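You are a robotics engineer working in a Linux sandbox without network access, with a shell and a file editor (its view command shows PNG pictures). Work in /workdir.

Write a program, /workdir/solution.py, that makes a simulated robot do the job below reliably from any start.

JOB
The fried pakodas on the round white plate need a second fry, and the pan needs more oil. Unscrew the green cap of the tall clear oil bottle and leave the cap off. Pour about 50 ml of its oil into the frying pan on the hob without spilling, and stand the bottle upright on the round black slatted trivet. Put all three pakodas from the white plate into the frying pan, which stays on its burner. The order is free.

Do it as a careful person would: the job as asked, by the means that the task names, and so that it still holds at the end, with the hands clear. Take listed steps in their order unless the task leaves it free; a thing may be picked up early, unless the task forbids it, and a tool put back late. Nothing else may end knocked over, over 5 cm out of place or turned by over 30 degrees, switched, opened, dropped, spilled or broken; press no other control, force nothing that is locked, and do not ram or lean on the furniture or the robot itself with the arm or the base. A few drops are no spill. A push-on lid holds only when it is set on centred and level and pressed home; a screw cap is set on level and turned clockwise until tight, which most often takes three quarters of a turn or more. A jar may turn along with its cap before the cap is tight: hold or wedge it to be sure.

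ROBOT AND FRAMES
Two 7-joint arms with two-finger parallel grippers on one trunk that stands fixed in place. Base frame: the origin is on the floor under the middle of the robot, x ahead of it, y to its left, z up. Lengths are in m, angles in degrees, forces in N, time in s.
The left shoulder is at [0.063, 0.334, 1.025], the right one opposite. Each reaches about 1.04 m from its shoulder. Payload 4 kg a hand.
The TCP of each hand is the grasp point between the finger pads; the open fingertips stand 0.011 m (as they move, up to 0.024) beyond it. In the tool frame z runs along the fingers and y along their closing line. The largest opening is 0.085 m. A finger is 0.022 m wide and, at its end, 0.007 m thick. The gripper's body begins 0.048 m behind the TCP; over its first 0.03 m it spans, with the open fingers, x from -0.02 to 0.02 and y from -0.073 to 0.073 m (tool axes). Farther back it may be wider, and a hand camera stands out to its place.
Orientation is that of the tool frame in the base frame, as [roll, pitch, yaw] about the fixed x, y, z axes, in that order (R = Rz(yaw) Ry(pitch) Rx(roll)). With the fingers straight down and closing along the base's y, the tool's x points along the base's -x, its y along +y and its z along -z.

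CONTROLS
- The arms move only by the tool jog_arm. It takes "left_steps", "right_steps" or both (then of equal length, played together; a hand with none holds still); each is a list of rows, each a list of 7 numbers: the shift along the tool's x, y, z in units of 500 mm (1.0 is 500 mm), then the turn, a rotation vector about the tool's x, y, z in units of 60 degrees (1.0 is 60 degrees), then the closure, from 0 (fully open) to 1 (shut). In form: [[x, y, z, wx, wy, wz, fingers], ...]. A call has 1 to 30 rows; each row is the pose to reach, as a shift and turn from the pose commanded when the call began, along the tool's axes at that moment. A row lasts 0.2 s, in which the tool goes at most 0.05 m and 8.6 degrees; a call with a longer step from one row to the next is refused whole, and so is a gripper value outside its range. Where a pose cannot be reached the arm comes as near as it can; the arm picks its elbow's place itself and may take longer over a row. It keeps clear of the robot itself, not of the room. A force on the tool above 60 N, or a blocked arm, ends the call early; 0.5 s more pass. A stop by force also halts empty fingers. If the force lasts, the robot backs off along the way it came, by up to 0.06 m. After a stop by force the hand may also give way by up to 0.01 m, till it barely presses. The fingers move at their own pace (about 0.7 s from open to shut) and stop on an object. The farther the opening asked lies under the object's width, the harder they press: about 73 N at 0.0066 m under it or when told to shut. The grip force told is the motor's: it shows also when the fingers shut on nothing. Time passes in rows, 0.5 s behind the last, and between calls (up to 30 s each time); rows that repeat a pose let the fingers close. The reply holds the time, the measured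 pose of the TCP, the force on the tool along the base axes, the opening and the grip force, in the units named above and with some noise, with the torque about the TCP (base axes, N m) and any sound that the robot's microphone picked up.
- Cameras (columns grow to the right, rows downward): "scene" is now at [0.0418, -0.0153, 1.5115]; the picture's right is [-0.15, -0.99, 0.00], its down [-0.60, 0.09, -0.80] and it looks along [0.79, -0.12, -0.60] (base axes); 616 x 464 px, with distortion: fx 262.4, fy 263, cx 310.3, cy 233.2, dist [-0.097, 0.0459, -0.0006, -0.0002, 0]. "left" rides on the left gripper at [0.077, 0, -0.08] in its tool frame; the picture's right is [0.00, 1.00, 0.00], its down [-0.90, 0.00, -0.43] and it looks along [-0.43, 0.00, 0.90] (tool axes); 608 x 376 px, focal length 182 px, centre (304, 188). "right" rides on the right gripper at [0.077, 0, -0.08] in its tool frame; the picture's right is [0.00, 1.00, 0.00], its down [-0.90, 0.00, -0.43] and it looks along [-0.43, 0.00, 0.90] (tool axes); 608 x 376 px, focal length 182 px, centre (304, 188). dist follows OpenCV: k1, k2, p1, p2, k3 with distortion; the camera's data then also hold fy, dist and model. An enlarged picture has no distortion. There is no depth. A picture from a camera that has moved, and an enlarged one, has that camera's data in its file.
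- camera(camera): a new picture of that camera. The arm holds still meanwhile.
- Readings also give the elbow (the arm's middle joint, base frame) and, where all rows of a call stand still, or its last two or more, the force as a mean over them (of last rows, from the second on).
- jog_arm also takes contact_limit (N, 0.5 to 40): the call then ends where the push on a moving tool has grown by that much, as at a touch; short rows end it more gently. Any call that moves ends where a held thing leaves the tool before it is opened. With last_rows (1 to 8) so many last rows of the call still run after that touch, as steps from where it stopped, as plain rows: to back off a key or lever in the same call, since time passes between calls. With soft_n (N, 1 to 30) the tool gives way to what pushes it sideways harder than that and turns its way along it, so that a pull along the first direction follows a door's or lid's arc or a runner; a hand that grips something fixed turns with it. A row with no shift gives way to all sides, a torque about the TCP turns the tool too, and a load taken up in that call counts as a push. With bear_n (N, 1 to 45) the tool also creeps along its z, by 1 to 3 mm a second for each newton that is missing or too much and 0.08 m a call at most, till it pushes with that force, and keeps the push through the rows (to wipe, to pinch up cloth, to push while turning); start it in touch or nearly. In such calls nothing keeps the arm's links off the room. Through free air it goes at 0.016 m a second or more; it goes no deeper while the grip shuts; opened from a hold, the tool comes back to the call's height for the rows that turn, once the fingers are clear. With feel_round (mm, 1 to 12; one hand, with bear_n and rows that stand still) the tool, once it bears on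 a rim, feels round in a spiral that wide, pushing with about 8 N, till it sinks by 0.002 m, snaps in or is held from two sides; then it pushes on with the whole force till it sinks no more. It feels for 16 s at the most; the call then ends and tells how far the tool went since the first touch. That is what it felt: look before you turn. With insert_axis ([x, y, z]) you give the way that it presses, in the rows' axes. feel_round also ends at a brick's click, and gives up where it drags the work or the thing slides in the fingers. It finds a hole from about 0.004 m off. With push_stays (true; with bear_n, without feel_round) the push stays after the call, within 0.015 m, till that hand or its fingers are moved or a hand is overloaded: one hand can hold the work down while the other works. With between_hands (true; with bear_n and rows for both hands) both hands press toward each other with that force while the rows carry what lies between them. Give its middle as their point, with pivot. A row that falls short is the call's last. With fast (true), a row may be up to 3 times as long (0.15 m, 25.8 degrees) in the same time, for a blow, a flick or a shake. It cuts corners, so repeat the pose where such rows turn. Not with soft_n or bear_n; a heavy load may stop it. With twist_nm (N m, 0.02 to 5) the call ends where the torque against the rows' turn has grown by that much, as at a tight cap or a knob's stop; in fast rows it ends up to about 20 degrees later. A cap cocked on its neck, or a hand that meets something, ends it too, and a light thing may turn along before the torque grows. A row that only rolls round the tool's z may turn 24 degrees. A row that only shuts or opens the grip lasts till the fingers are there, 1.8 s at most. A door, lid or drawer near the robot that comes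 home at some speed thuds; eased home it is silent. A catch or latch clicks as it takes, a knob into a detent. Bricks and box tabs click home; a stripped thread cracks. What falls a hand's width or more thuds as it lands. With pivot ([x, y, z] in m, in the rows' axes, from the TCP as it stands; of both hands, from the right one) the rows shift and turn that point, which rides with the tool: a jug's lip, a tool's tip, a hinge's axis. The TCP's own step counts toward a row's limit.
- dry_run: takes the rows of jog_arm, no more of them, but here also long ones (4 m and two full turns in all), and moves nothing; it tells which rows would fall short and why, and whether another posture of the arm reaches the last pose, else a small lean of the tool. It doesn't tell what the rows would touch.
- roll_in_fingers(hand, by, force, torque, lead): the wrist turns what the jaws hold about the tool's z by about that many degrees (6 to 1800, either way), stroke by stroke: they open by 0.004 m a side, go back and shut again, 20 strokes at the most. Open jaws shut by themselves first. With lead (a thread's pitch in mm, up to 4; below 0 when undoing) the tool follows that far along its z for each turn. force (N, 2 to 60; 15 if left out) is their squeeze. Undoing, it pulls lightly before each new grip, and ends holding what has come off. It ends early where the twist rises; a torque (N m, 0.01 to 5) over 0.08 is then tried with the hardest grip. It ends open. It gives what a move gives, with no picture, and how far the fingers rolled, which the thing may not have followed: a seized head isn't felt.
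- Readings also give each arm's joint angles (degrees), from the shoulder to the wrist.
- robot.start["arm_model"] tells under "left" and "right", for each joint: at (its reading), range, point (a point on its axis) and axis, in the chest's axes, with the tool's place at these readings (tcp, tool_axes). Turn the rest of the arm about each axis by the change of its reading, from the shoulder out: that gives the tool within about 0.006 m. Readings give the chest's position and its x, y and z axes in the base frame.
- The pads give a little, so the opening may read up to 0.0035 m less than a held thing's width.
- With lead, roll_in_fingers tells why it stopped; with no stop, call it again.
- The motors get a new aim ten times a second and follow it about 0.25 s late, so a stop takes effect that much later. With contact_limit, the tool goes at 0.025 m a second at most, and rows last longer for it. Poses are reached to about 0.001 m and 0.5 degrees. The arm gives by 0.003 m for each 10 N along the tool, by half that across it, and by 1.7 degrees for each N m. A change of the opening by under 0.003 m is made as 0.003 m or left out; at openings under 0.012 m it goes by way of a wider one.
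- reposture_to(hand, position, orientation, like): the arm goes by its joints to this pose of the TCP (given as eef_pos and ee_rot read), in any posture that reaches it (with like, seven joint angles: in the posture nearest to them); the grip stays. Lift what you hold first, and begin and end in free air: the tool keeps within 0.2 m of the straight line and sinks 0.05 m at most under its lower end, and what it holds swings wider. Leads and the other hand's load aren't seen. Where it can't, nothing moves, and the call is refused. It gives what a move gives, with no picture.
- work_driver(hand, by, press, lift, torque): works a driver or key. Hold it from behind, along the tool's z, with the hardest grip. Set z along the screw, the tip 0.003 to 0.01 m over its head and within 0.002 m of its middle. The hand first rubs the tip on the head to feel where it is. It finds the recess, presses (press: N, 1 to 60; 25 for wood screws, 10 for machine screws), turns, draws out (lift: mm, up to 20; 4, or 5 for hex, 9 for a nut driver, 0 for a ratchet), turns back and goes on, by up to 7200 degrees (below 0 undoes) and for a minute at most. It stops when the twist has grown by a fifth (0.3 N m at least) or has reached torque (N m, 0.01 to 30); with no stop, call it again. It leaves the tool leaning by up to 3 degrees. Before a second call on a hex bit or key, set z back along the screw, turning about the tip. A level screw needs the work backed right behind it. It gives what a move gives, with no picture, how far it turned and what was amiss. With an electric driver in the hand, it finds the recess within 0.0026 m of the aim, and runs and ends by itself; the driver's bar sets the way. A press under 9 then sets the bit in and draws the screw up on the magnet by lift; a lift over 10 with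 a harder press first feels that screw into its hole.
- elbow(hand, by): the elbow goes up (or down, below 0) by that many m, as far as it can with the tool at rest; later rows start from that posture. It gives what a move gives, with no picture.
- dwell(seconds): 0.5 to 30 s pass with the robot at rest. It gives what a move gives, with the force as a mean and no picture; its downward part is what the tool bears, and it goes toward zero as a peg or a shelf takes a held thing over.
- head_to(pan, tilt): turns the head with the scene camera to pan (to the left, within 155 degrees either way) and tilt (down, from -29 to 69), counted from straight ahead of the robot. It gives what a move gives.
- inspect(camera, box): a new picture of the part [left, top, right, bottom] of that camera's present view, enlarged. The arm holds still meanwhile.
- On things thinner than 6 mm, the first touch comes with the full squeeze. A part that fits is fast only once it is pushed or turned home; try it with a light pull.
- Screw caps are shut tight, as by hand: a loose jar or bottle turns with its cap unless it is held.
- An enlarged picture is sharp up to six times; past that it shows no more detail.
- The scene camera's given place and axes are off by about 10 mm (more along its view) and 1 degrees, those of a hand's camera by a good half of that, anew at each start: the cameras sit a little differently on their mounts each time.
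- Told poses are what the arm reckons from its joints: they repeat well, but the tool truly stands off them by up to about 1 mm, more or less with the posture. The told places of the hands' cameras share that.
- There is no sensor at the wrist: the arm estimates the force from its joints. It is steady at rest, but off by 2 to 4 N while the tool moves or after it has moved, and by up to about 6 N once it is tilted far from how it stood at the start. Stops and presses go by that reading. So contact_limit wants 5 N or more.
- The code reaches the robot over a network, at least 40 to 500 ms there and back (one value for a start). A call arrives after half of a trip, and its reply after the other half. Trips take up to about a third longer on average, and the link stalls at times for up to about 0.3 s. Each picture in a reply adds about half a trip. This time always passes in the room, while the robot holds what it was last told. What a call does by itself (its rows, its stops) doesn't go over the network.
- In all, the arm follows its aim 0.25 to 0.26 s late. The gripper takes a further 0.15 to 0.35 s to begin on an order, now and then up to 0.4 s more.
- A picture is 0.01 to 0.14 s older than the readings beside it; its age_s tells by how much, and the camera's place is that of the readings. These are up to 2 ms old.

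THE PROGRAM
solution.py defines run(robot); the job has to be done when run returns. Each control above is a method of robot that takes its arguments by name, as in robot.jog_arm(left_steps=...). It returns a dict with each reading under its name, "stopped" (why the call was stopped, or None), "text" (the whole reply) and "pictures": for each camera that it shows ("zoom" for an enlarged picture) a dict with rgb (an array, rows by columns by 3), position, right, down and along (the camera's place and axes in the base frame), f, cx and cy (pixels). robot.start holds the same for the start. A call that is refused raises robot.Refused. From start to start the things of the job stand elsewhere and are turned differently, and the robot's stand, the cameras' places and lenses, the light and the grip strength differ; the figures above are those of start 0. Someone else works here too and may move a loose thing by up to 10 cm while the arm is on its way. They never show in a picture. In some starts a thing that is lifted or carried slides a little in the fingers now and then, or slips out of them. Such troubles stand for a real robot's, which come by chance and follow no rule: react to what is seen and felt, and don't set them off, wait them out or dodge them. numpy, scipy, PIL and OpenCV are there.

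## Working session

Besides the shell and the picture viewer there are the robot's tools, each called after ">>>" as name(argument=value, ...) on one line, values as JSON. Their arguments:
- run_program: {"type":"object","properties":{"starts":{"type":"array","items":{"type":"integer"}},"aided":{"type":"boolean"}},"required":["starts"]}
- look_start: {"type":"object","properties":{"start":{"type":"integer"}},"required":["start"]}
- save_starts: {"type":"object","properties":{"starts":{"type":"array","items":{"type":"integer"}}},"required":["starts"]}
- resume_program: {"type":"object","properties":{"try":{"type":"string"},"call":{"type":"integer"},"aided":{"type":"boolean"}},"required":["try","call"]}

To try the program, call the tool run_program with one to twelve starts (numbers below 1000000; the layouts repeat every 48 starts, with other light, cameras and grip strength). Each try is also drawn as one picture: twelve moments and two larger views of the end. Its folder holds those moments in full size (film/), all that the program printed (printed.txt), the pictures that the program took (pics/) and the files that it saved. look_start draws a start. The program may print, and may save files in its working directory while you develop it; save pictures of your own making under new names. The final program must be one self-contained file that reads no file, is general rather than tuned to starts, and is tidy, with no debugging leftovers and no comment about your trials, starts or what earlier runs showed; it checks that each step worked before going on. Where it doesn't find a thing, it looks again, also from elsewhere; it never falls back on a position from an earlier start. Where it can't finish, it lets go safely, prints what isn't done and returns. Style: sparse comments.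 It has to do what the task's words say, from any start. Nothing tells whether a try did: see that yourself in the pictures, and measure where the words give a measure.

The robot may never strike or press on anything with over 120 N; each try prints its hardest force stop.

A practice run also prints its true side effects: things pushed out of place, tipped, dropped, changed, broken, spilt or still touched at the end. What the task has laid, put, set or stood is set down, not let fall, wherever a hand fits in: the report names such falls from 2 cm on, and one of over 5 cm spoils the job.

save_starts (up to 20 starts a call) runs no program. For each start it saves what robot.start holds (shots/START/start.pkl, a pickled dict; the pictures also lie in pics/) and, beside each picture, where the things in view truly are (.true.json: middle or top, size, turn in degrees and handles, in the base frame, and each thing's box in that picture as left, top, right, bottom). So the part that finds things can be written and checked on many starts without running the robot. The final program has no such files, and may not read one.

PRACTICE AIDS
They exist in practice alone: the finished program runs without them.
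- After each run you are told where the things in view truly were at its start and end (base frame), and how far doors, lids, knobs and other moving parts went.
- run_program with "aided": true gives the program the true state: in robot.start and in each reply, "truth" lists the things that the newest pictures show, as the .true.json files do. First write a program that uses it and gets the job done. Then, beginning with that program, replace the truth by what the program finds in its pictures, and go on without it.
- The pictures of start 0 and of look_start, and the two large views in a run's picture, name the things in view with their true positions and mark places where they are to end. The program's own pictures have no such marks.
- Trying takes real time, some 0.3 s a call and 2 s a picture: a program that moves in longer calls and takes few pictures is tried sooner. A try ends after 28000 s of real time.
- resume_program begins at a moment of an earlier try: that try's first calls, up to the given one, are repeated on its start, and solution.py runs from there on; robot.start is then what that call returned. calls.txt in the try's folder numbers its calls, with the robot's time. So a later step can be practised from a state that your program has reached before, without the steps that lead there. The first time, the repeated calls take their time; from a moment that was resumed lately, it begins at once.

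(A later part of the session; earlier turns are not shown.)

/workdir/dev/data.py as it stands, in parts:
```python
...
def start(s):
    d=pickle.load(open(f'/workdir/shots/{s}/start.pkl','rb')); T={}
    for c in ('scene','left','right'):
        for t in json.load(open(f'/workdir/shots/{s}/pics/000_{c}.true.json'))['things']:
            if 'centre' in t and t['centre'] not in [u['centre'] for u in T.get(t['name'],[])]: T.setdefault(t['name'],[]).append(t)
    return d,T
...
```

```bash
cd /workdir/dev; cat mock.py; cat lib.py p0.py p1.py p2.py p8.py; cat e19.py; ls; ls ../runs | tail -5
```

```text
import os,sys,traceback,numpy as np
os.environ['OMP_NUM_THREADS']='1'
os.chdir('/tmp'); sys.path.insert(0,'/workdir/dev')
from data import start
from scipy.spatial.transform import Rotation as Rot
class Refused(Exception): pass
# bottle model
g=np.arange(-0.039,0.0391,0.001); zz=np.arange(0.004,0.273,0.002)
X,Y,Z=np.meshgrid(g,g,zz,indexing='ij')
half=np.interp(Z,[0.185,0.245],[0.0385,0.0125]); rad=np.interp(Z,[0.185,0.21,0.245],[0.02,0.0277,0.0125])
ins=np.hypot(np.maximum(abs(X)-half+rad,0),np.maximum(abs(Y)-half+rad,0))<rad
Yi,Zi=Y[ins],Z[ins]
TS=np.arange(50,130,1.0)
VRET=np.array([(((Zi-0.273)*np.cos(np.radians(t))-(Yi-0.0125)*np.sin(np.radians(t)))<0).sum()*0.002 for t in TS])
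VRET=np.convolve(np.pad(VRET,1,'reflect',reflect_type='odd'),[.25,.5,.25],'valid')
class Mock:
    Refused=Refused
    def __init__(s,n,S,seed=0,V=None):
        s.rng=np.random.default_rng(n+1000*seed); s.S=S
        d,T=start(n); s.start=d; s.t=0; s.lat=s.rng.uniform(0.04,0.5); s.warn=[]
        c=lambda k:np.array(T[k][0]['centre'],float)
        s.pan=S['at_height'](c('frying pan')+[0.034,0.076,0],S['PAN_RIM']); s.plate=S['at_height'](s.pan+[-0.328,0.28,0],0.89)
        s.bottle=S['at_height'](c('sunflower oil bottle'),0.87); s.byaw=T['sunflower oil bottle'][0]['yaw']
        s.trivet=S['at_height'](c('trivet'),0.888) if 'trivet' in T else next(t for t in (S['find_trivet0'](d['pictures'][k]) for k in ('left','right','scene')) if t is not None)
        s.pak=[S['at_height'](s.plate+o,0.8885) for o in ([-.025,.04,0],[-.025,-.04,0],[.04,0,0])]
        s.ch={h:S['Chain'](d['arm_model'][h],np.array(d['chest position']),d['chest axes']) for h in ('left','right')}
        s.p={h:np.array(d[h+'_eef_pos']) for h in s.ch}; s.R={h:Rot.from_euler('xyz',d[h+'_ee_rot'],degrees=True).as_matrix() for h in s.ch}
        s.q={h:np.array(d[h+'_joint angles'],float) for h in s.ch}
        s.w={h:0.085 for h in s.ch}; s.f={h:0 for h in s.ch}; s.held={h:None for h in s.ch}
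        s.capoff=False; s.cap=None; s.V=s.V0=V or s.rng.uniform(250,600); s.bias=0; s.drift=0; s.terr=0; s.calls=0; s.pics=0; s.tpour=None
        s.k=s.rng.uniform(0.7,1.4); s.tiltlag=0
    def tick(s,dt):
        n=max(1,int(dt/0.05)); acc=[]
        for _ in range(n):
            if s.held['left'] and s.held['left'][0]=='bottle':
                tilt=np.degrees(np.arccos(min(1,s.R['left'][2,0])))+s.terr
                s.tiltlag+=(tilt-s.tiltlag)*min(1,dt/n/0.25)
                ex=s.V-np.interp(s.tiltlag,TS,VRET,left=1e4)
                if ex>0:
                    s.V-=s.k*6.6*(ex/55)**1.5*dt/n
                    s.tpour=s.tpour or s.t
            s.drift+=-s.drift*dt/n/60+s.rng.normal()*0.008*np.sqrt(dt/n); s.t+=dt/n
            acc.append((s.V0-s.V)*0.92*9.81e-3+s.bias+s.drift)
        return np.mean(acc)
    def reply(s,stopped=None,**k):
        s.calls+=1
        r=dict(t=round(s.t,1),stopped=stopped,text='',pictures={}); r.update(k)
        for h in s.ch:
            r.update({h+'_eef_pos':s.p[h].round(4).tolist(),h+'_ee_rot':Rot.from_matrix(s.R[h]).as_euler('xyz',degrees=True).round(2).tolist(),h+'_grip_width':s.w[h],h+'_gripper_force':s.f[h],h+'_joint angles':s.q[h].round(1).tolist(),h+'_wrist_force':[0,0,0],h+'_moment':[0,0,0]})
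        r['truth']=[dict(name='sunflower oil bottle',centre=(s.bottle+[0,0,0.136]).tolist(),yaw=s.byaw,tilt=0)]
        s.tick(s.lat*s.rng.uniform(1,1.5))
        return r
    def follow(s,h,p,R):
        ch=s.ch[h]; q=s.q[h].copy(); lo,hi=np.array(s.start['arm_model'][h]['range'],float).T
        for i in range(12):
            P,Q,pts,ax=ch.forward(q); miss=np.r_[p-P,0.3*Rot.from_matrix(R@Q.T).as_rotvec()]
            if np.linalg.norm(miss)<3e-4: break
            J=np.vstack([np.cross(ax,P-pts).T,0.3*ax.T]); q=np.clip(q+np.degrees(J.T@np.linalg.solve(J@J.T+1e-4*np.eye(6),miss)),lo,hi)
        if np.linalg.norm(miss)>2e-3 or np.abs(q-s.q[h]).max()>25 or (np.minimum(q-lo,hi-q)<1).any():
            f=[x.name for x in traceback.extract_stack() if 'solution' in x.filename]
            s.warn.append(('/'.join(f[1:-2]),h,p.round(2).tolist(),q.round().astype(int).tolist(),round(np.linalg.norm(miss),3)))
        s.q[h]=q; s.set(h,p,R)
    def set(s,h,p,R):
        k=s.held[h]
        if k:
            if k[0]=='pak': s.pak[k[1]]=p+R@k[2]
            elif k[0]=='cap' and s.capoff: s.cap=p+R@k[2]
            else:
                s.bottle=p+R@k[2]; s.byaw+=np.degrees(Rot.from_matrix(R@s.R[h].T).as_rotvec()[2])
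        s.p[h],s.R[h]=p,R
    def grip(s,h,w):
        p,R=s.p[h],s.R[h]; obj=None
        for i,k in enumerate(s.pak):
            if np.linalg.norm(k-p)<0.025: obj=('pak',i,R.T@(k-p)); size=0.029
        if np.linalg.norm(s.bottle+[0,0,0.28]-p)<0.02 and not s.capoff: obj=('cap',0,R.T@(s.bottle-p)); size=0.036
        if s.capoff and np.linalg.norm(s.cap-p)<0.03: obj=('cap',0,R.T@(s.cap-p)); size=0.036
        if s.held[h] and s.held[h][0]=='bottle' or np.linalg.norm(s.bottle+[0,0,0.1]-p)<0.02: obj=('bottle',0,R.T@(s.bottle-p)); size=0.0785
        if obj and w<size: s.held[h]=obj; s.w[h]=size; s.f[h]=min(73,(size-w)*(4000 if obj[0]=='pak' else 11000))
        else: s.held[h]=None; s.w[h]=w; s.f[h]=0
    def floor(s,h,p):
        k=s.held[h]
        if k and (k[0]=='bottle' or k[0]=='cap' and not s.capoff):
            b=p+s.R[h]@k[2]; return b[2]<(0.888 if np.linalg.norm((b-s.trivet)[:2])<0.09 else 0.87)-0.0005
        return p[2]-0.0225<(0.878 if np.linalg.norm((p-s.plate)[:2])<0.1 else 0.87)
    def jog_arm(s,left_steps=None,right_steps=None,contact_limit=None,**k):
        h='left' if left_steps else 'right'; rows=np.array(left_steps or right_steps)
        assert 1<=len(rows)<=30 and np.isfinite(rows).all() and (0<=rows[:,6]).all() and (rows[:,6]<=1).all()
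        p0,R0=s.p[h].copy(),s.R[h].copy(); a,A=p0,R0; poses=[]
        for r in rows:
            p,R=p0+R0@r[:3]*0.5,R0@Rot.from_rotvec(r[3:6]*60,degrees=True).as_matrix()
            if np.linalg.norm(p-a)>0.05 or np.degrees(Rot.from_matrix(A.T@R).magnitude())>8.6: raise Refused('row too long %.3f %.1f'%(np.linalg.norm(p-a),np.degrees(Rot.from_matrix(A.T@R).magnitude())))
            a,A=p,R; poses.append((p,R,r[6]))
        stopped=None
        for p,R,c in poses:
            if s.floor(h,p):
                if not contact_limit: s.warn.append(('rammed',h,p))
                stopped='contact'; break
            dt=max(0.2,np.linalg.norm(p-s.p[h])/0.025 if contact_limit else 0)
            if np.linalg.norm(p-s.p[h])>1e-4: s.bias=s.rng.normal()*0.5; s.terr=s.rng.normal()*0.25
            s.follow(h,p,R); s.grip(h,0.085*(1-c)); s.tick(dt)
        s.tick(0.5)
        return s.reply(stopped)
    def reposture_to(s,hand,position,orientation,like):
        s.q[hand]=np.array(like); s.set(hand,np.array(position),Rot.from_euler('xyz',orientation,degrees=True).as_matrix()); s.tick(3.5); return s.reply()
    def pic(s,camera):
        s.pics+=1; p=dict(s.start['pictures'][camera]); p['hand']=camera
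        if camera!='scene':
            R=s.R[camera]; p.update(position=s.p[camera]+R@[0.077,0,-0.08],right=R[:,1],down=R@[-.9,0,-.43],along=R@[-.43,0,.9])
        return p
    def camera(s,camera): return {k:v for k,v in s.reply(pictures={camera:s.pic(camera)}).items() if k in ('pictures','truth')}
    def inspect(s,camera,box):
        assert 0<=box[0]<box[2]<=616 and 0<=box[1]<box[3]<=464,box
        return {k:v for k,v in s.reply(pictures={'zoom':s.pic(camera)}).items() if k in ('pictures','truth')}
    def head_to(s,pan,tilt): return s.reply()
    def dwell(s,seconds):
        m=s.tick(seconds); s.tick(0.5); return s.reply(**{'left_mean force':[0,0,round(m+s.rng.normal()*0.008,2)]})
    def follow2(s,h):
        q=s.q[h].copy(); q[6]=s.rng.uniform(150,175); s.R[h]=s.ch[h].forward(q)[1]; s.q[h]=q
    def roll_in_fingers(s,hand,**k):
        s.capoff=True; s.follow2(hand); s.cap=s.bottle+[0,0,0.267]; s.held[hand]=('cap',0,s.R[hand].T@(s.cap-s.p[hand])); s.tick(40); return s.reply(text='it has come off its thread and is still held')
def one(n,seed=0,V=None):
    S={}; exec(compile(open('/workdir/solution.py').read(),'solution.py','exec'),S)
    S['find_trivet0']=S['find_trivet']; m=Mock(n,S,seed,V)
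    ins=lambda p,a:a is None or a[0]<p[0]<a[1] and a[2]<p[1]<a[3]
    ell=np.c_[0.0155*np.cos(np.arange(0,6.3,.3)),0.018*np.sin(np.arange(0,6.3,.3))]
    def bare(pics,bottle,trivet):
        x,y=np.meshgrid(np.arange(0.2,0.8,0.01),np.arange(-0.8,0.55,0.01),indexing='ij'); P=np.c_[x.ravel(),y.ravel(),np.full(x.size,0.87)]
        return P,np.min([P[:,0]-(m.pan[0]-0.478),m.pan[0]-0.21-P[:,0],S['apart'](P,trivet)-0.09,S['apart'](P,m.plate)-0.1,P[:,1]+0.8],0)
    S.update(find_pan=lambda *a,**k:m.pan.copy(),find_plate=lambda *a,**k:m.plate.copy(),find_trivet=lambda *a,**k:m.trivet.copy(),mount_error=lambda p:np.zeros(6),bare_worktop=bare,find_facing=lambda *a:m.byaw,
      find_cap=lambda p,a=None:m.bottle+[0,0,0.276],find_pakodas=lambda p,z,a:[(S['at_height'](k,z),k[:2]+ell) for k in m.pak if ins(k,a)])
    if os.path.exists('/workdir/dev/mock_extra.py'): exec(open('/workdir/dev/mock_extra.py').read())
    err=''
    try: S['run'](m)
    except Exception: err=traceback.format_exc()[-420:]
    return n,m,err
def line(n):
    n,m,err=one(n)
    w={}
    for x in m.warn: w.setdefault(x[0],x)
    return '%d t %.0f after pour %.0f calls %d pics %d V0 %.0f poured %.1f inpan %d off %.3f %s %s'%(n,m.t,m.t-(m.tpour or m.t),m.calls,m.pics,m.V0,m.V0-m.V,sum(np.linalg.norm((k-m.pan)[:2])<0.07 for k in m.pak),np.linalg.norm(m.bottle-m.trivet),list(w.values()) or '',err)
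if __name__=='__main__':
    import multiprocessing,warnings; warnings.simplefilter('ignore')
    if len(sys.argv)==1: print(dict(zip(TS[10:50:3].astype(int).tolist(),VRET[10:50:3].round().tolist())))
    with multiprocessing.Pool(2) as P:
        for l in P.imap(line,list(map(int,sys.argv[1:])) or range(48)): print(l,flush=True)
import os
os.chdir('/tmp')
exec(open('/workdir/dev/a_geo.py').read()+open('/workdir/dev/dev_head.py').read()+open('/workdir/dev/b_see.py').read())
def log(*a): print(*a)
from data import *
import glob
np.set_printoptions(precision=3,suppress=True,linewidth=200)
import sys; sys.path.insert(0,'/workdir/dev')
from lib import *
import json,re
def series(s,batch='018'):
    d=f'/workdir/runs/{batch}_start{s}'
    fs=sorted(glob.glob(d+'/pics/*.png'))
    fs=[f for f in fs if not f.split('/')[-1].startswith('000')]
    calls=[l.split() for l in open(d+'/calls.txt') if l[0].isdigit()]
    pc=[(int(c[0]),float(c[1])) for c in calls if c[3] in('camera','inspect')]
    assert len(pc)==len(fs),(len(pc),len(fs))
    out=[]
    for (n,t),f in zip(pc,fs):
        j=json.load(open(f[:-4]+'.json'))
        out.append(dict(n=n,t=t,f=f,j=j))
    return out
def tilt_of(j):
    r,dn,al=(np.array(j[k]) for k in('right','down','along'))
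    x=-0.9*dn-0.43*al
    return np.degrees(np.arctan2(-r[2],x[2]/np.linalg.norm(x)))
def pours(s,batch='018'):
    return [o for o in series(s,batch) if 'zoom' in o['f'] and tilt_of(o['j'])>60 and abs(o['j']['along'][2])<0.25 and o['n']>150]
if __name__=='__main__':
    ims=[]
    for s in (1,3,5,6,10,15,21,24,33,36,43,18):
        P=pours(s); 
        o=P[-3] if s!=1 else P[-1]
        print(s,len(P),tilt_of(o['j']),o['j']['f'],o['j']['cx'])
        ims.append(load(o['f'])['rgb'])
    sheet(ims,3)
from p0 import *
def ctx(s,batch='018'):
    d,T=start(s); c=d['pictures']['left']
    R=Rot.from_euler('xyz',d['left_ee_rot'],degrees=True).as_matrix(); p=np.array(d['left_eef_pos'])
    C=np.column_stack([c['right'],c['down'],c['along']])
    off=R.T@(np.array(c['position'])-p); M=R.T@C
    L=open(f'/workdir/runs/{batch}_start{s}/log.txt').read()
    m=np.array(re.search(r'left mount \[(.*)\]',L).group(1).split(),float)/1000
    return off,M,m,L
def tool(pic,off,M):
    C=np.column_stack([pic['right'],pic['down'],pic['along']]); u,_,v=np.linalg.svd(C@M.T); R=u@v
    return pic['position']-R@off,R
INNER=0.0388
U=np.linspace(-1,1,401); CH=(1-abs(U)**3.2)**(1/3.2); FILL=np.r_[0,np.cumsum(CH[1:]+CH[:-1])]*(U[1]-U[0])
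S=np.arange(0.005,0.273,0.002); HALF=np.interp(S,[0.19,0.245],[INNER,0.012])
def volume(foot,R,level):
    # R[:,0] bottle axis; R[:,1] down-ish side
    u=(level-foot[2]-S*R[2,0])/abs(R[2,1])/HALF
    return (np.interp(u,U,FILL)*HALF**2).sum()*0.002*1e6
def profile(pic,foot,R,levels,s=np.arange(0.142,0.19,0.001)):
    y=(levels[:,None]-foot[2]-s*R[2,0])/R[2,1]
    z=INNER*np.interp(y/INNER,U,CH)*np.where(levels[:,None]<pic['position'][2],1,-1)
    P=foot+np.stack([s+0*y,y,z],-1)@R.T
    return sample(pic,P)
if __name__=='__main__':
    ims=[]
    for s in (1,3,5,6,10,15,21,24,33,36,43,18):
        off,M,m,L=ctx(s); print(s,off*1000,m*1000, re.search(r'in hand tilted.*',L).group(0))
        col=[]
        for o in pours(s):
            pic=load(o['f']); p,R=tool(pic,off,M); pic=remounted(pic,m)
            foot=p-0.1*R[:,0]-0.002*R[:,2]
            lv=foot[2]+0.166*R[2,0]+np.arange(0.015,-0.035,-0.0002)
            rgb,seen=profile(pic,foot,R,lv); col.append(rgb)
        ims.append(np.hstack(col)[:,:1600])
    sheet(ims[:6],1)
from p1 import *
def hands(s,batch='018'):
    L=open(f'/workdir/runs/{batch}_start{s}/log.txt').read()
    ser={o['n']:o for o in series(s,batch)}
    out={}
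    for n,tag,v in re.findall(r'\[(\d+) [\d.]+\] in hand ([a-z ]+) [\d.]+ [\d.]+ (.*)',L):
        out[tag]=(ser[int(n)],v)
    return out
if __name__=='__main__':
    ims=[]
    for s in (3,6,24,36,43,18):
        H=hands(s)
        for k in ('gripped','at pan','tilted','hover'):
            ims.append(load(H[k][0]['f'])['rgb'][:,100:520])
    sheet(ims,4,sc=0.9)
from p2 import *
import time
def log(*a): pass
import lib; lib.log=log
def one(s):
    off,M,m,L=ctx(s); H=hands(s); s0=None; txt=[]
    for k in H:
        pic=load(H[k][0]['f']); p,R=tool(pic,off,M); x=find_seat(remounted(pic,m),p,R,s0)
        if x is None: txt.append(k+' NONE'); continue
        seat=x
        if k=='gripped': s0=x
        if k=='tilted': st=x
        txt.append(str(np.round((x-s0)*[1000,1000,1000,1],1)).replace(' ',' '))
    out=[]
    for o in pours(s):
        pic=load(o['f']); p,R=tool(pic,off,M); pic=remounted(pic,m)
        foot,A=held_bottle(p,R,st); t=time.time()
        h=find_oil_level(pic,foot,A)
        out.append('%.0f:%s'%(tilt_of(o['j']),'-' if h is None else '%.0f'%oil_volume(foot,A,h)))
    dt=time.time()-t
    ser={o['n']:o for o in series(s)}; mm=re.search(r'\[(\d+) [\d.]+\] hover trivet (.*)',L); tr=''
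    if mm:
        mr=np.array(re.search(r'right mount \[(.*)\]',L).group(1).split(),float)/1000
        c=np.array(eval(re.findall(r'\] trivet .* true (\[.*?\])',L)[-1])); pic=remounted(load(ser[int(mm.group(1))]['f']),mr)
        tr=''
    return '%d %s\n   %s  %.2fs\n   %s'%(s,re.sub(' +',' ',' '.join(txt)),' '.join(out),dt,tr)
if __name__=='__main__':
    with multiprocessing.Pool(2) as P:
        for l in P.imap(one,(1,3,5,6,10,15,21,24,33,36,43,18)): print(l)


def run(robot):
    import traceback
    job = Job(robot); _JOB.append(job)
    arm = job.left
    rng = np.random.default_rng(list(__import__('os').urandom(4)))
    def close(c, wide):
        arm.asked = (1 - c) * OPEN
        t = job.link.now['t']
        rows = ([[0.0] * 6 + [float(c - 0.06)]] if wide else []) + [[0.0] * 6 + [float(c)]]
        job.link.call('jog_arm', left_steps=rows)
        return [round(job.link.now['t'] - t, 1), round(arm.width * 1000, 1), arm.squeeze]
    def rest():
        job.link.call('dwell', seconds=0.5)
        return [round(arm.width * 1000, 1), arm.squeeze]
    lumps = [np.array(t['centre']) for t in job.link.truth['pakoda']]
    lumps = [lumps[i] for i in rng.permutation(3)]
    near = lambda lump: min(job.link.truth['pakoda'], key=lambda t: apart(t['centre'], lump))
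    try:
        for k, (lump, until) in enumerate(zip(lumps, (100, 190, 280))):
            R = tool_axes(-90, 90)
            if k == 0:
                arm.go(lump + 0.1 * UP, R)
            arm.asked = 0.042
            arm.move(at_height(arm.pos, lump[2] + 0.05))
            arm.move(lump + 0.05 * UP, R)
            log('NEW', k, (lump - job.link.truth['side plate'][0]['centre'])[:2] * 1000)
            level, ref, i = 62, None, 0
            while job.link.now['t'] < until:
                if i % 2 == 0:
                    arm.look(); t = near(lump); lump = np.array(t['centre']); yaw = t['yaw']
                i += 1
                R = tool_axes(yaw + rng.uniform(-4, 16), 90)
                arm.asked = 0.039
                home = at_height(lump, PLATE_FLOOR + 0.002 + fingertip(0.028)) + rng.uniform(-0.001, 0.001) * R[:, 1]
                arm.move(home, R, step=0.01, angle=8)
                off = float(rng.choice([0.2, 0.8]))
                seq = []
                for n in range(level, 75):
                    a = close((n + off) / 100, bool(seq))
                    b = rest() if a[2] > 0.7 or abs(a[1] - arm.asked * 1000) > 1.2 else None
                    seq.append((n, a, b))
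                    if b and a[2] + b[1] > 2.2 and b[1] > 0.7: break
                arm.move(home + 0.012 * UP, R, step=0.004)
                up = [round(arm.width * 1000, 1), arm.squeeze]
                arm.look(); dz = near(lump)['centre'][2] - lump[2]
                log('SEARCH', off, seq, '|', up, '|', round(dz * 1000))
                arm.move(home, R, step=0.004)
                if n >= 71: break
                level = max(62, n - 2)
        arm.asked = 0.042
        arm.move(arm.pos + 0.0005 * UP)
        arm.move(arm.pos + 0.05 * UP)
    except Exception:
        log(traceback.format_exc())
a_geo.py
b_see.py
c_arm.py
cyc.py
cyc2.py
cyc3.py
d_job.py
data.py
dev_head.py
e10.py
e11.py
e12.py
e13.py
e14.py
e15.py
e16.py
e17.py
e18.py
e19.py
e9.py
griplog.sh
lib.py
mk.sh
mock.py
old
p0.py
p1.py
p2.py
p3.py
p4.py
p5.py
p6.py
p7.py
p8.py
t5.py
t6.py
t7.py
t8.py
t9.py
029_start3
029_start33
029_start5
029_start63
029_start69
```

```bash
cd /workdir/dev; time python3 p8.py 2>&1 | cut -c1-260; grep -h "in hand\|body" ../runs/018_start3/log.txt | cut -c1-200; grep -h "^\[.*tilt " ../runs/018_start3/log.txt | cut -c1-250
```

```text
1 [0. 0. 0. 0.] [-0.1 0. -0. 0. ] [-0.1 0. -0. -0. ] [-0. 0. -0.1 -0.2]
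   72:478 76:470 76:458 80:470 80:458 81:441 82:448  0.03s
   
3 [0. 0. 0. 0.] [-0. 0. 0. -0.] [0. 0. 0. 0.] [-0.6 0. 0.3 0. ] [-0.6 0. 0. -0.1] [-0.1 0. -0.3 -0. ] [-0.2 0. -0.1 0. ] [-0.1 0. -0. -0. ]
   72:361 76:374 76:375 80:380 80:371 82:384 82:372 82:372 83:334 83:371 83:371 85:367 85:364 86:367 86:358 87:364 87:364 89:362 89:364 90:371 90:364 90:364 92:366 92:344 92:340 92:337 92:334 92:333 94:335 93:298 87:299 87:291  0.03s
   
5 [0. 0. 0. 0.] [0. 0. 0. 0.] [-0. 0. -0.1 0. ] [-0.1 0. -0. 0. ] [-0.4 0. 0.1 0. ] [-0.1 0. -0. 0. ] [-3.3 0. -2. 0.4] [-3.3 0. -1.8 0.5]
   72:408 76:400 76:383 80:380 80:380 80:380 82:361 82:380 83:377 83:378 85:373 85:374 86:372 86:370 87:383 87:371 87:370 89:385 89:370 91:395 91:368 92:378 92:345 92:341 92:331 92:327 92:321 86:340 86:339  0.03s
   
6 [0. 0. 0. 0.] [-0. 0. 0. -0.1] [ 0.1 0. -0. -0.1] [-0.4 0. 0.1 -0. ] [-0.4 0. 0. -0. ] [ 0. 0. -0. -0.1] [-0. 0. 0.1 -0.1] [-0. 0. 0.1 -0.5]
   72:382 76:377 76:378 80:374 80:377 80:377 82:368 81:375 81:375 83:366 83:364 83:364 85:370 85:362 86:366 86:368 88:365 88:368 89:365 89:363 91:374 91:366 91:365 92:373 92:339 86:363 86:333  0.02s
   
10 [0. 0. 0. 0.] [0. 0. 0. 0.] [-0. 0. -0. 0.] [-0.4 0. 0. 0. ] [-0.4 0. 0. 0. ] [-0.6 0. -1.4 0.3] [-0.7 0. -1.3 0.3] [-0.5 0. -1.7 0.1]
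   72:434 76:426 76:430 80:400 80:427 82:428 82:426 82:426 83:415 83:419 85:429 85:415 86:419 86:413 88:419 88:414 89:420 89:414 91:420 91:397 91:392 91:383 91:378 91:375 92:384 92:346 86:362 86:349  0.02s
   
15 [0. 0. 0. 0.] [-0. 0. -0. 0.] [-0. 0. 0. 0.] [-0.1 0. -0. -0.1] [-0.4 0. 0.4 0. ] [ 0. 0. -0. 0.] [0. 0. 0. 0.] [ 0.1 0. -0. 0. ]
   72:343 76:322 76:338 80:335 80:335 82:337 82:335 83:334 83:335 85:322 85:330 85:330 86:336 86:327 88:333 88:327 89:333 89:328 89:328 91:335 91:326 92:336 92:323 92:320 94:309 94:289 88:287 88:284  0.02s
   
21 [0. 0. 0. 0.] [0. 0. 0. 0.] [ 0. 0. 0. -0.] [-0.2 0. 0.1 -0.1] [-0.6 0. 0.5 0. ] [ 0. 0. -0. -0.] [0. 0. 0. 0.] [ 0.1 0. 0. -0.1]
   72:- 76:330 76:330 80:374 80:327 82:323 82:325 83:324 83:325 85:314 85:321 86:330 86:317 87:332 88:317 87:317 89:321 89:315 91:336 91:318 92:329 92:315 94:325 94:292 94:287 94:276 94:270 88:287 88:266  0.03s
   
24 [0. 0. 0. 0.] [-0. 0. -0. -0.] [ 0.1 0. 0. -0.1] [-0.2 0. -0. -0. ] [-0.3 0. 0.1 -0.2] [-2.4 0. -1.4 0. ] [-2.5 0. -1.1 0.3] [-2.4 0. -1.1 0.1]
   72:- 76:338 76:347 80:321 80:340 82:311 82:340 83:335 83:340 85:339 85:337 86:334 86:336 87:334 87:333 89:346 89:331 91:339 91:336 92:335 92:329 94:343 94:298 94:294 87:277 87:288  0.02s
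   
33 [0. 0. 0. 0.] [0. 0. 0. 0.] [0.1 0. 0. 0.1] [-8.9 0. -2. 1.8] [-8.9 0. -2.1 1.8] [-8.5 0. -1.6 2. ] [-8.7 0. -1.2 2.1] [-8.5 0. -1.5 1.9]
   72:339 76:406 76:387 80:369 80:385 81:386 81:382 83:389 83:382 85:375 85:375 85:375 86:395 86:373 87:378 87:370 87:370 89:387 89:373 91:381 91:368 92:380 92:345 92:339 92:331 92:326 92:320 86:328 86:322  0.03s
   
36 [0. 0. 0. 0.] [ 0. 0. -0. -0.] [-5.5 0. -2. 0.7] [-11.5 0. -4.1 1.4] [-11.5 0. -4. 1.5] [-11.4 0. -3.2 1.3] [-16.6 0. -3.2 2.1] [-16.4 0. -3.6 1.7]
   72:376 76:378 76:375 76:375 80:371 80:372 82:371 82:370 83:370 83:368 85:358 85:360 85:361 86:361 86:358 88:365 88:358 89:355 89:357 89:357 90:365 90:356 90:356 92:364 92:337 92:327 92:323 92:320 86:339 86:322  0.03s
   
43 [0. 0. 0. 0.] [ 0. 0. 0. -0.1] [-0.1 0. 0. -0.3] [-0.3 0. 0. -0.2] [-0.5 0. 0.4 -0.1] [-0.1 0. 0. -0.2] [-0. 0. 0.2 -0.2] [-0.1 0. 0.3 -0.1]
   72:383 76:358 76:387 76:387 80:390 80:383 81:746 81:383 83:364 83:375 85:395 85:368 86:384 86:378 87:381 87:371 89:387 89:377 91:377 91:375 92:382 92:358 92:352 92:345 92:342 92:338 93:347 93:314 88:303 88:303  0.02s
   
18 [0. 0. 0. 0.] [ 0.1 0. 0. -0.8] [-9.3 0. -1.6 0.5] [-9.7 0. -1.4 0.9] [-9.7 0. -1.2 1.1] [-9.4 0. -1.3 0.7] [-14.9 0. -1.9 1.2] [-14.8 0. -2.1 0.7]
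   72:358 76:310 76:334 80:341 80:332 82:372 82:332 83:296 83:331 84:337 84:322 86:328 86:325 88:327 88:322 89:319 89:321 91:351 91:322 92:321 92:320 92:317 94:315 94:289 94:284 94:275 94:271 94:268 94:265 94:262 94:261 88:283 88:282  0.02s
   
[229 420.9] body 0.076 0.0775 10.4
[231 423.9] body 0.075 0.0772 14.6
[233 427.1] body 0.074 0.0768 20.2
[235 430.2] body 0.073 0.0765 24.1
[236 430.2] in hand gripped 0.0765 24.1 (array([37.   , -0.297, -0.531]), 0, -71.0)
[239 458.3] in hand opened 0.0765 24.0 (array([37.5  ,  0.162,  0.155]), 0, -71.0)
[245 478.0] in hand at pan 0.0765 23.5 (array([37.2  ,  0.134, -0.179]), 0, -10.0)
[255 497.9] in hand tilted 0.0768 24.7 (array([36.407,  0.748, -0.111]), 72, -10.0)
[331 564.7] in hand poured 0.0768 24.1 (array([35.714, -0.443,  0.077]), 87, -10.0)
[333 570.1] in hand upright 0.0765 23.8 (array([36.304,  0.127, -0.962]), 0, -10.0)
[337 578.9] in hand hover 0.0765 23.3 (array([36.4  , -0.05 , -0.726]), 0, -70.0)
[341 584.6] in hand stood 0.0765 23.4 (array([36.101,  0.177, -0.797]), 0, -70.0)
[260 502.8] tilt 76.0 76.00 total 0.0 [[0.0, 0.0], [1.5, 1.1]]
[265 507.4] tilt 80.0 80.20 total 0.0 [[0.0, 0.0], [1.5, -3.3]]
[272 513.8] tilt 81.5 81.60 total 7.1 [[0.0, 0.0], [1.5, 3.3], [3.3, 4.4]]
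[279 520.2] tilt 83.0 82.60 total 11.1 [[0.0, 0.0], [1.5, 2.2], [3.3, 2.2]]
[284 525.5] tilt 84.5 84.80 total 8.9 [[0.0, 0.0], [1.5, -2.2]]
[289 530.2] tilt 86.0 86.00 total 6.6 [[0.0, 0.0], [1.5, -2.2]]
[294 534.8] tilt 87.5 87.50 total 6.6 [[0.0, 0.0], [1.5, 0.0]]
[299 539.5] tilt 89.0 89.00 total 6.6 [[0.0, 0.0], [1.5, 0.0]]
[306 545.9] tilt 90.5 90.30 total 14.8 [[0.0, 0.0], [1.5, 3.3], [3.4, 5.5]]
[319 557.8] tilt 92.0 92.00 total 41.4 [[0.0, 0.0], [1.5, 5.5], [3.4, 11.1], [5.2, 16.6], [7.0, 23.3], [8.9, 22.2]]
[324 562.3] tilt 93.5 93.50 total 61.4 [[0.0, 0.0], [1.5, 11.1]]
real	0m24.578s
user	0m43.147s
sys	0m2.662s
```

```bash
cd /workdir/runs; grep -h "   ! " */log.txt | sed -E 's/^\[[^]]*\] +! //; s/[0-9]+\.?[0-9]*/N/g' | cut -c1-150 | sort | uniq -c | sort -rn | head -30; grep -l "lost\|left the\|leaves" */log.txt | head -20
```

```text
    316 jog_arm stopped in row N (left hand): the force on the tool changed by as much as was asked; the commanded pose now lies on the row's line, as far alo
    136 jog_arm stopped in row N (left hand): the held thing left the tool; the commanded pose is now the measured one {}
     94 roll_in_fingers None {'fingers rolled': -N, 'strokes': N}
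     43 jog_arm stopped in row N (right hand): the force on the tool changed by as much as was asked; the commanded pose now lies on the row's line, as far al
     32 jog_arm None {'right hand out of reach, approached as far as the arm can': 'row N (row N: joint N, N at its end (N is at the shoulder); short by N m a
     23 roll_in_fingers it has come off its thread and is still held {'fingers rolled': -N, 'strokes': N}
      8 jog_arm None {'heard': 'thud'}
      2 jog_arm None {'right hand out of reach, approached as far as the arm can': 'row N (row N: joint N at its end (N is at the shoulder); short by N m and 
      1 roll_in_fingers it has come off its thread and is still held {'heard': 'crack', 'fingers rolled': -N, 'strokes': N}
014_start30/log.txt
017_start1/log.txt
017_start18/log.txt
017_start2/log.txt
017_start24/log.txt
017_start26/log.txt
017_start33/log.txt
017_start40/log.txt
017_start47/log.txt
017_start5/log.txt
018_start1/log.txt
018_start10/log.txt
018_start15/log.txt
018_start18/log.txt
018_start21/log.txt
018_start24/log.txt
018_start3/log.txt
018_start33/log.txt
018_start36/log.txt
018_start43/log.txt
```

```bash
cd /workdir/runs; grep -c "held thing left" */log.txt | grep -v ":0"; for f in 018_start3 018_start24 018_start43 017_start2; do echo $f; grep -B3 -A2 "held thing left" $f/log.txt | cut -c1-170 | head -24; done; grep -l crack */log.txt
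```

```text
014_start30/log.txt:7
017_start1/log.txt:3
017_start18/log.txt:7
017_start2/log.txt:1
017_start24/log.txt:3
017_start26/log.txt:1
017_start33/log.txt:1
017_start40/log.txt:3
017_start47/log.txt:1
017_start5/log.txt:1
018_start1/log.txt:4
018_start10/log.txt:5
018_start15/log.txt:3
018_start18/log.txt:1
018_start21/log.txt:3
018_start24/log.txt:4
018_start3/log.txt:2
018_start33/log.txt:2
018_start36/log.txt:4
018_start43/log.txt:2
018_start5/log.txt:3
018_start6/log.txt:3
019_start15/log.txt:7
019_start18/log.txt:3
019_start24/log.txt:1
019_start36/log.txt:2
019_start43/log.txt:1
020_start10/log.txt:2
020_start33/log.txt:3
020_start36/log.txt:2
021_start1/log.txt:2
021_start10/log.txt:4
021_start15/log.txt:2
021_start18/log.txt:3
021_start21/log.txt:3
021_start24/log.txt:3
021_start3/log.txt:2
021_start33/log.txt:1
021_start36/log.txt:3
021_start43/log.txt:1
021_start5/log.txt:3
021_start6/log.txt:3
022_start1/log.txt:2
022_start10/log.txt:9
022_start15/log.txt:10
022_start21/log.txt:8
022_start3/log.txt:7
022_start5/log.txt:10
022_start6/log.txt:2
023_start10/log.txt:4
023_start33/log.txt:5
024_start1/log.txt:1
024_start10/log.txt:3
024_start15/log.txt:3
024_start24/log.txt:2
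024_start33/log.txt:1
024_start43/log.txt:3
024_start5/log.txt:3
025_start15/log.txt:1
025_start18/log.txt:1
025_start21/log.txt:3
025_start24/log.txt:1
025_start36/log.txt:1
025_start5/log.txt:1
025_start6/log.txt:1
026_start15/log.txt:1
026_start21/log.txt:1
027_start15/log.txt:1
027_start21/log.txt:1
029_start102/log.txt:2
029_start103/log.txt:2
029_start15/log.txt:5
029_start21/log.txt:3
029_start33/log.txt:1
029_start5/log.txt:6
029_start63/log.txt:2
029_start69/log.txt:1
018_start3
[109 208.2]   grip 0.0286 0.0291 0.0
[111 211.2]   grip 0.0268 0.0281 2.2
[113 214.0]   grip 0.0258 0.0268 6.3
[115 217.9]    ! jog_arm stopped in row 2 (left hand): the held thing left the tool; the commanded pose is now the measured one {}
[115 217.9]   grip 0.0258 0.0264 0.0
[117 221.2]   grip 0.0258 0.0264 0.0
--
[138 255.8]   grip 0.0252 0.0252 0.1
[140 258.8]   grip 0.0234 0.0236 0.5
[142 261.9]   grip 0.0216 0.0228 4.9
[144 265.5]    ! jog_arm stopped in row 2 (left hand): the held thing left the tool; the commanded pose is now the measured one {}
[144 265.5]   grip 0.0216 0.0248 6.9
[146 268.5]   grip 0.0216 0.022 0.2
018_start24
[56 107.4]  touch 0.8767 [np.float64(0.06503409781209211), np.float64(0.01844689176523771)] [-0.5, 0.1, 2.3] [ 0.092  0.133 10.3  ]
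[58 109.4]   grip 0.0300 0.0304 0.3
[60 112.2]   grip 0.0282 0.029 1.4
[62 115.5]    ! jog_arm stopped in row 2 (left hand): the held thing left the tool; the commanded pose is now the measured one {}
[62 115.5]   grip 0.0272 0.0273 0.2
[64 118.5]   grip 0.0254 0.0252 0.1
[66 121.1]   grip 0.0236 0.0245 2.8
[68 123.7]   grip 0.0226 0.0241 4.6
[70 126.5]   grip 0.0226 0.0241 5.1
[72 130.0]    ! jog_arm stopped in row 2 (left hand): the held thing left the tool; the commanded pose is now the measured one {}
[72 130.0]   grip 0.0226 0.0269 1.5
[74 132.8]   grip 0.0226 0.0227 0.1
--
[95 167.6]   grip 0.0294 0.029 0.3
[97 170.2]   grip 0.0276 0.028 1.7
[99 172.9]   grip 0.0266 0.0273 2.9
[101 176.3]    ! jog_arm stopped in row 2 (left hand): the held thing left the tool; the commanded pose is now the measured one {}
[101 176.3]   grip 0.0256 0.0252 0.0
[103 178.9]   grip 0.0238 0.0245 0.0
[105 186.1]   grip 0.0220 0.0227 1.2
[107 189.3]    ! jog_arm stopped in row 2 (left hand): the held thing left the tool; the commanded pose is now the measured one {}
[107 189.3]   grip 0.0210 0.0297 0.0
[113 197.4] lumps 2
018_start43
[74 138.9]   grip 0.0275 0.0276 1.4
[76 141.8]   grip 0.0265 0.0276 3.4
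[78 144.8]   grip 0.0265 0.0273 4.2
[80 148.3]    ! jog_arm stopped in row 2 (left hand): the held thing left the tool; the commanded pose is now the measured one {}
[80 148.3]   grip 0.0265 0.0264 0.1
[82 151.2]   grip 0.0265 0.0267 0.0
--
[159 285.0]   grip 0.0254 0.0252 0.5
[161 288.0]   grip 0.0236 0.0231 0.1
[163 291.1]   grip 0.0218 0.0225 0.0
[165 294.4]    ! jog_arm stopped in row 2 (left hand): the held thing left the tool; the commanded pose is now the measured one {}
[165 294.4]   grip 0.0200 0.0285 0.0
[171 303.8] lumps 2
017_start2
[46 106.4]   grip 0.0313 0.0313 0.1
[47 108.3]   grip 0.0303 0.0307 0.4
[48 110.5]   grip 0.0292 0.0299 0.6
[49 112.3]    ! jog_arm stopped in row 3 (left hand): the held thing left the tool; the commanded pose is now the measured one {}
[49 112.3]   grip 0.0283 0.036 1.7
[50 114.2]   grip 0.0275 0.0275 3.3
017_start3/log.txt
```

```bash
cd /workdir/dev; cat e18.py; grep -h "SEQ\|NEW\|CL" ../runs/028_start21/log.txt | head -12 | cut -c1-220; head -30 ../runs/028_start21/log.txt | cut -c1-200
```

```text
def run(robot):
    import traceback
    job = Job(robot); _JOB.append(job)
    arm = job.left
    def row(w):
        arm.asked = w
        t = job.link.now['t']
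        job.link.call('jog_arm', left_steps=[[0.0] * 6 + [float(1 - w / OPEN)]])
        return [round(job.link.now['t'] - t, 1), round(arm.width * 1000, 1), arm.squeeze]
    a = row(0); job.link.call('dwell', seconds=0.5)
    log('SHUT', a, arm.width, arm.squeeze)
    row(OPEN)
    job.plate = job.search('plate', find_plate, arm.calibrate(LEFT_POST, -35))
    done = []
    def pinch(width):
        done.append(arm.pos)
        home, R = arm.pos, arm.axes
        log('NEW', round(width * 1000, 1), (home - job.plate) * 1000)
        ref = None
        for i in range(13):
            w = 0.0218 - 0.0004 * i
            wide = arm.width
            a = row(w)
            job.link.call('dwell', seconds=0.5)
            log('CYC A', round(w * 1000, 1), round(wide * 1000, 1), a, [round(arm.width * 1000, 1), arm.squeeze], 38, [0], [0], 'dz 0')
            est = arm.width * 1000 + arm.squeeze / 8
            row(0.04)
            if np.linalg.norm(arm.pos - home) > 0.0006: arm.move(home, R)
            if ref is not None and est < ref - 2.0 or est < 25: break
            ref = est if ref is None else max(ref, est) * 0.5 + 0.5 * est
        return False
    job.pinch = pinch
    try:
        for _ in range(5):
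            if job.link.now['t'] > 230 or len(done) == 3: break
            lumps = job.pakodas_on_plate()
            fresh = [p for p in lumps if all(apart(p, d) > 0.02 for d in done)]
            if not fresh: break
            job.pan = max(fresh, key=lambda p: p[0] - 0.3 * p[1])
            job.pick_pakoda(lumps)
    except Exception:
        log(traceback.format_exc())
[25 49.9] NEW 29.4 [38.561  0.562 11.4  ]
[54 97.3] NEW 32.0 [-25.854 -40.247  10.7  ]
[110 183.3] NEW 30.3 [-25.384  40.096  10.5  ]
[2 2.8] SHUT [1.6, 0.0, 59.2] 0.0 58.8
[13 26.3] left mount [ 0.324  1.751 12.324  1.206 -9.192 -0.209]
[15 29.8] lumps 3
[17 33.3]  sight [0.5   0.182 0.888] err mm [-0.244  1.925] true [0.5, 0.18, 0.889] -90.0 0
[19 38.8]  sight [0.499 0.182 0.888] err mm [-0.504  1.667] true [0.5, 0.18, 0.889] -90.0 0
[19 38.8]  lump yaw -79 width 0.0294 [0.5   0.182 0.888] err mm [-0.374  1.796] true [0.5, 0.18, 0.889] -90.0 0
[21 43.7]  sight [0.5   0.178 0.888] err mm [ 0.183 -1.942] true [0.5, 0.18, 0.889] -90.0 0
[23 46.4]  sight [0.501 0.177 0.888] err mm [ 0.903 -3.366] true [0.5, 0.18, 0.889] -90.0 0
[24 49.0]    ! jog_arm stopped in row 8 (left hand): the force on the tool changed by as much as was asked; the commanded pose now lies on the row's line, as far along as th {}
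[24 49.0]  touch 0.8769 [np.float64(0.061406396122725256), np.float64(0.01698197135749907)] [-0.3, 0.5, 2.1] [ 0.174  0.204 10.8  ]
[25 49.9] NEW 29.4 [38.561  0.562 11.4  ]
[27 53.1] CYC A 21.8 37.1 [2.0, 25.5, 23.2] [25.5, 23.6] 38 [0] [0] dz 0
[31 58.4] CYC A 21.4 40.1 [1.8, 24.5, 24.8] [24.5, 25.1] 38 [0] [0] dz 0
[34 63.1] CYC A 21.0 40.1 [2.3, 24.5, 22.6] [24.5, 23.1] 38 [0] [0] dz 0
[37 67.5] CYC A 20.6 40.1 [2.0, 23.1, 16.7] [23.1, 17.5] 38 [0] [0] dz 0
[44 77.5] lumps 3
[46 81.2]  sight [0.435 0.141 0.888] err mm [0.041 0.96 ] true [0.435, 0.14, 0.888] -90.0 0
[48 86.7]  sight [0.435 0.14  0.888] err mm [0.154 0.466] true [0.435, 0.14, 0.888] -90.0 0
[48 86.7]  lump yaw -79 width 0.0320 [0.435 0.141 0.888] err mm [0.097 0.713] true [0.435, 0.14, 0.888] -90.0 0
[50 91.4]  sight [0.436 0.137 0.888] err mm [ 0.896 -3.061] true [0.435, 0.14, 0.888] -90.0 0
[52 94.1]  sight [0.436 0.136 0.888] err mm [ 1.389 -4.335] true [0.435, 0.14, 0.888] -90.0 0
[53 96.5]    ! jog_arm stopped in row 8 (left hand): the force on the tool changed by as much as was asked; the commanded pose now lies on the row's line, as far along as th {}
[53 96.5]  touch 0.8768 [np.float64(0.035006014593156706), np.float64(0.06575388960515026)] [2.5, -0.3, 2.0] [ 0.203  0.387 10.3  ]
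[54 97.3] NEW 32.0 [-25.854 -40.247  10.7  ]
[56 100.5] CYC A 21.8 40.1 [2.1, 24.5, 13.9] [24.5, 14.3] 38 [0] [0] dz 0
[59 104.4] CYC A 21.4 40.1 [1.4, 24.1, 16.1] [24.1, 15.9] 38 [0] [0] dz 0
[62 108.2] CYC A 21.0 40.1 [1.5, 24.1, 23.2] [24.1, 22.7] 38 [0] [0] dz 0
[65 112.5] CYC A 20.6 40.5 [1.9, 24.1, 23.3] [24.1, 22.5] 38 [0] [0] dz 0
[68 117.0] CYC A 20.2 39.4 [2.0, 23.1, 25.5] [23.1, 26.0] 38 [0] [0] dz 0
[71 121.6] CYC A 19.8 40.1 [2.1, 22.8, 19.9] [22.8, 20.3] 38 [0] [0] dz 0
```

```bash
cd /workdir/dev; cat data.py; python3 - <<'E'
import sys; sys.path.insert(0,'/workdir/dev')
from lib import *
tr=[];bo=[];pa=[]
for n in range(48):
    d,T=start(n)
    if 'trivet' in T: tr.append(T['trivet'][0]['centre'])
    bo.append(T['sunflower oil bottle'][0]['centre']); pa.append(T['frying pan'][0]['centre'])
for n,a in (('trivet',tr),('bottle',bo),('pan',pa)):
    a=np.array(a); print(n,len(a),a.min(0),a.max(0))
print(np.array(tr)[:,:2].round(2).tolist())
print(np.array(bo)[:,:2].round(2).tolist())
E
```

```text
import pickle,json,numpy as np,cv2
from PIL import Image
def start(s):
    d=pickle.load(open(f'/workdir/shots/{s}/start.pkl','rb')); T={}
    for c in ('scene','left','right'):
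        for t in json.load(open(f'/workdir/shots/{s}/pics/000_{c}.true.json'))['things']:
            if 'centre' in t and t['centre'] not in [u['centre'] for u in T.get(t['name'],[])]: T.setdefault(t['name'],[]).append(t)
    return d,T
def load(png):
    p=json.load(open(png[:-4]+'.json'))
    p={k:(np.array(v) if isinstance(v,list) else v) for k,v in p.items()}
    p['rgb']=np.array(Image.open(png).convert('RGB')); return p
def sheet(ims,cols,out='/workdir/pics/m.png',sc=1):
    ims=[np.dstack([i]*3) if i.ndim==2 else i for i in ims]
    h=max(i.shape[0] for i in ims); w=max(i.shape[1] for i in ims)
    W=np.zeros((h*((len(ims)+cols-1)//cols),w*cols,3),np.uint8)
    for k,i in enumerate(ims): W[h*(k//cols):h*(k//cols)+i.shape[0],w*(k%cols):w*(k%cols)+i.shape[1]]=np.clip(i,0,255)
    if sc!=1: W=cv2.resize(W,None,fx=sc,fy=sc,interpolation=cv2.INTER_AREA if sc<1 else cv2.INTER_CUBIC)
    Image.fromarray(W).save(out)
trivet 39 [ 0.378 -0.259  0.879] [0.577 0.055 0.879]
bottle 48 [ 0.346 -0.529  1.006] [ 0.647 -0.21   1.006]
pan 48 [ 0.754 -0.176  0.948] [ 0.854 -0.076  0.948]
[[0.52, 0.05], [0.47, -0.02], [0.52, 0.02], [0.55, -0.06], [0.54, -0.01], [0.48, -0.07], [0.53, 0.01], [0.38, -0.06], [0.54, -0.02], [0.58, -0.09], [0.52, 0.0], [0.44, 0.06], [0.49, -0.21], [0.44, -0.26], [0.52, -0.04], [0.48, -0.01], [0.51, -0.07], [0.48, -0.02], [0.56, -0.01], [0.45, -0.16], [0.47, -0.01], [0.5, -0.25], [0.46, -0.04], [0.53, -0.07], [0.5, -0.01], [0.48, -0.22], [0.48, -0.22], [0.52, -0.17], [0.54, -0.06], [0.46, -0.2], [0.5, -0.09], [0.52, -0.04], [0.45, 0.03], [0.43, -0.07], [0.54, -0.05], [0.45, -0.05], [0.54, -0.04], [0.5, 0.01], [0.48, 0.05]]
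[[0.51, -0.41], [0.45, -0.3], [0.54, -0.22], [0.42, -0.33], [0.49, -0.43], [0.55, -0.44], [0.65, -0.51], [0.51, -0.38], [0.41, -0.21], [0.52, -0.45], [0.42, -0.26], [0.47, -0.25], [0.58, -0.37], [0.55, -0.32], [0.48, -0.47], [0.44, -0.45], [0.47, -0.43], [0.51, -0.22], [0.52, -0.52], [0.6, -0.23], [0.48, -0.26], [0.35, -0.37], [0.57, -0.26], [0.48, -0.41], [0.46, -0.38], [0.53, -0.46], [0.6, -0.35], [0.53, -0.45], [0.4, -0.24], [0.54, -0.29], [0.57, -0.47], [0.51, -0.24], [0.45, -0.53], [0.36, -0.41], [0.5, -0.45], [0.55, -0.3], [0.56, -0.45], [0.41, -0.43], [0.57, -0.38], [0.4, -0.23], [0.49, -0.26], [0.49, -0.34], [0.5, -0.47], [0.51, -0.35], [0.41, -0.45], [0.55, -0.22], [0.46, -0.32], [0.44, -0.23]]
```

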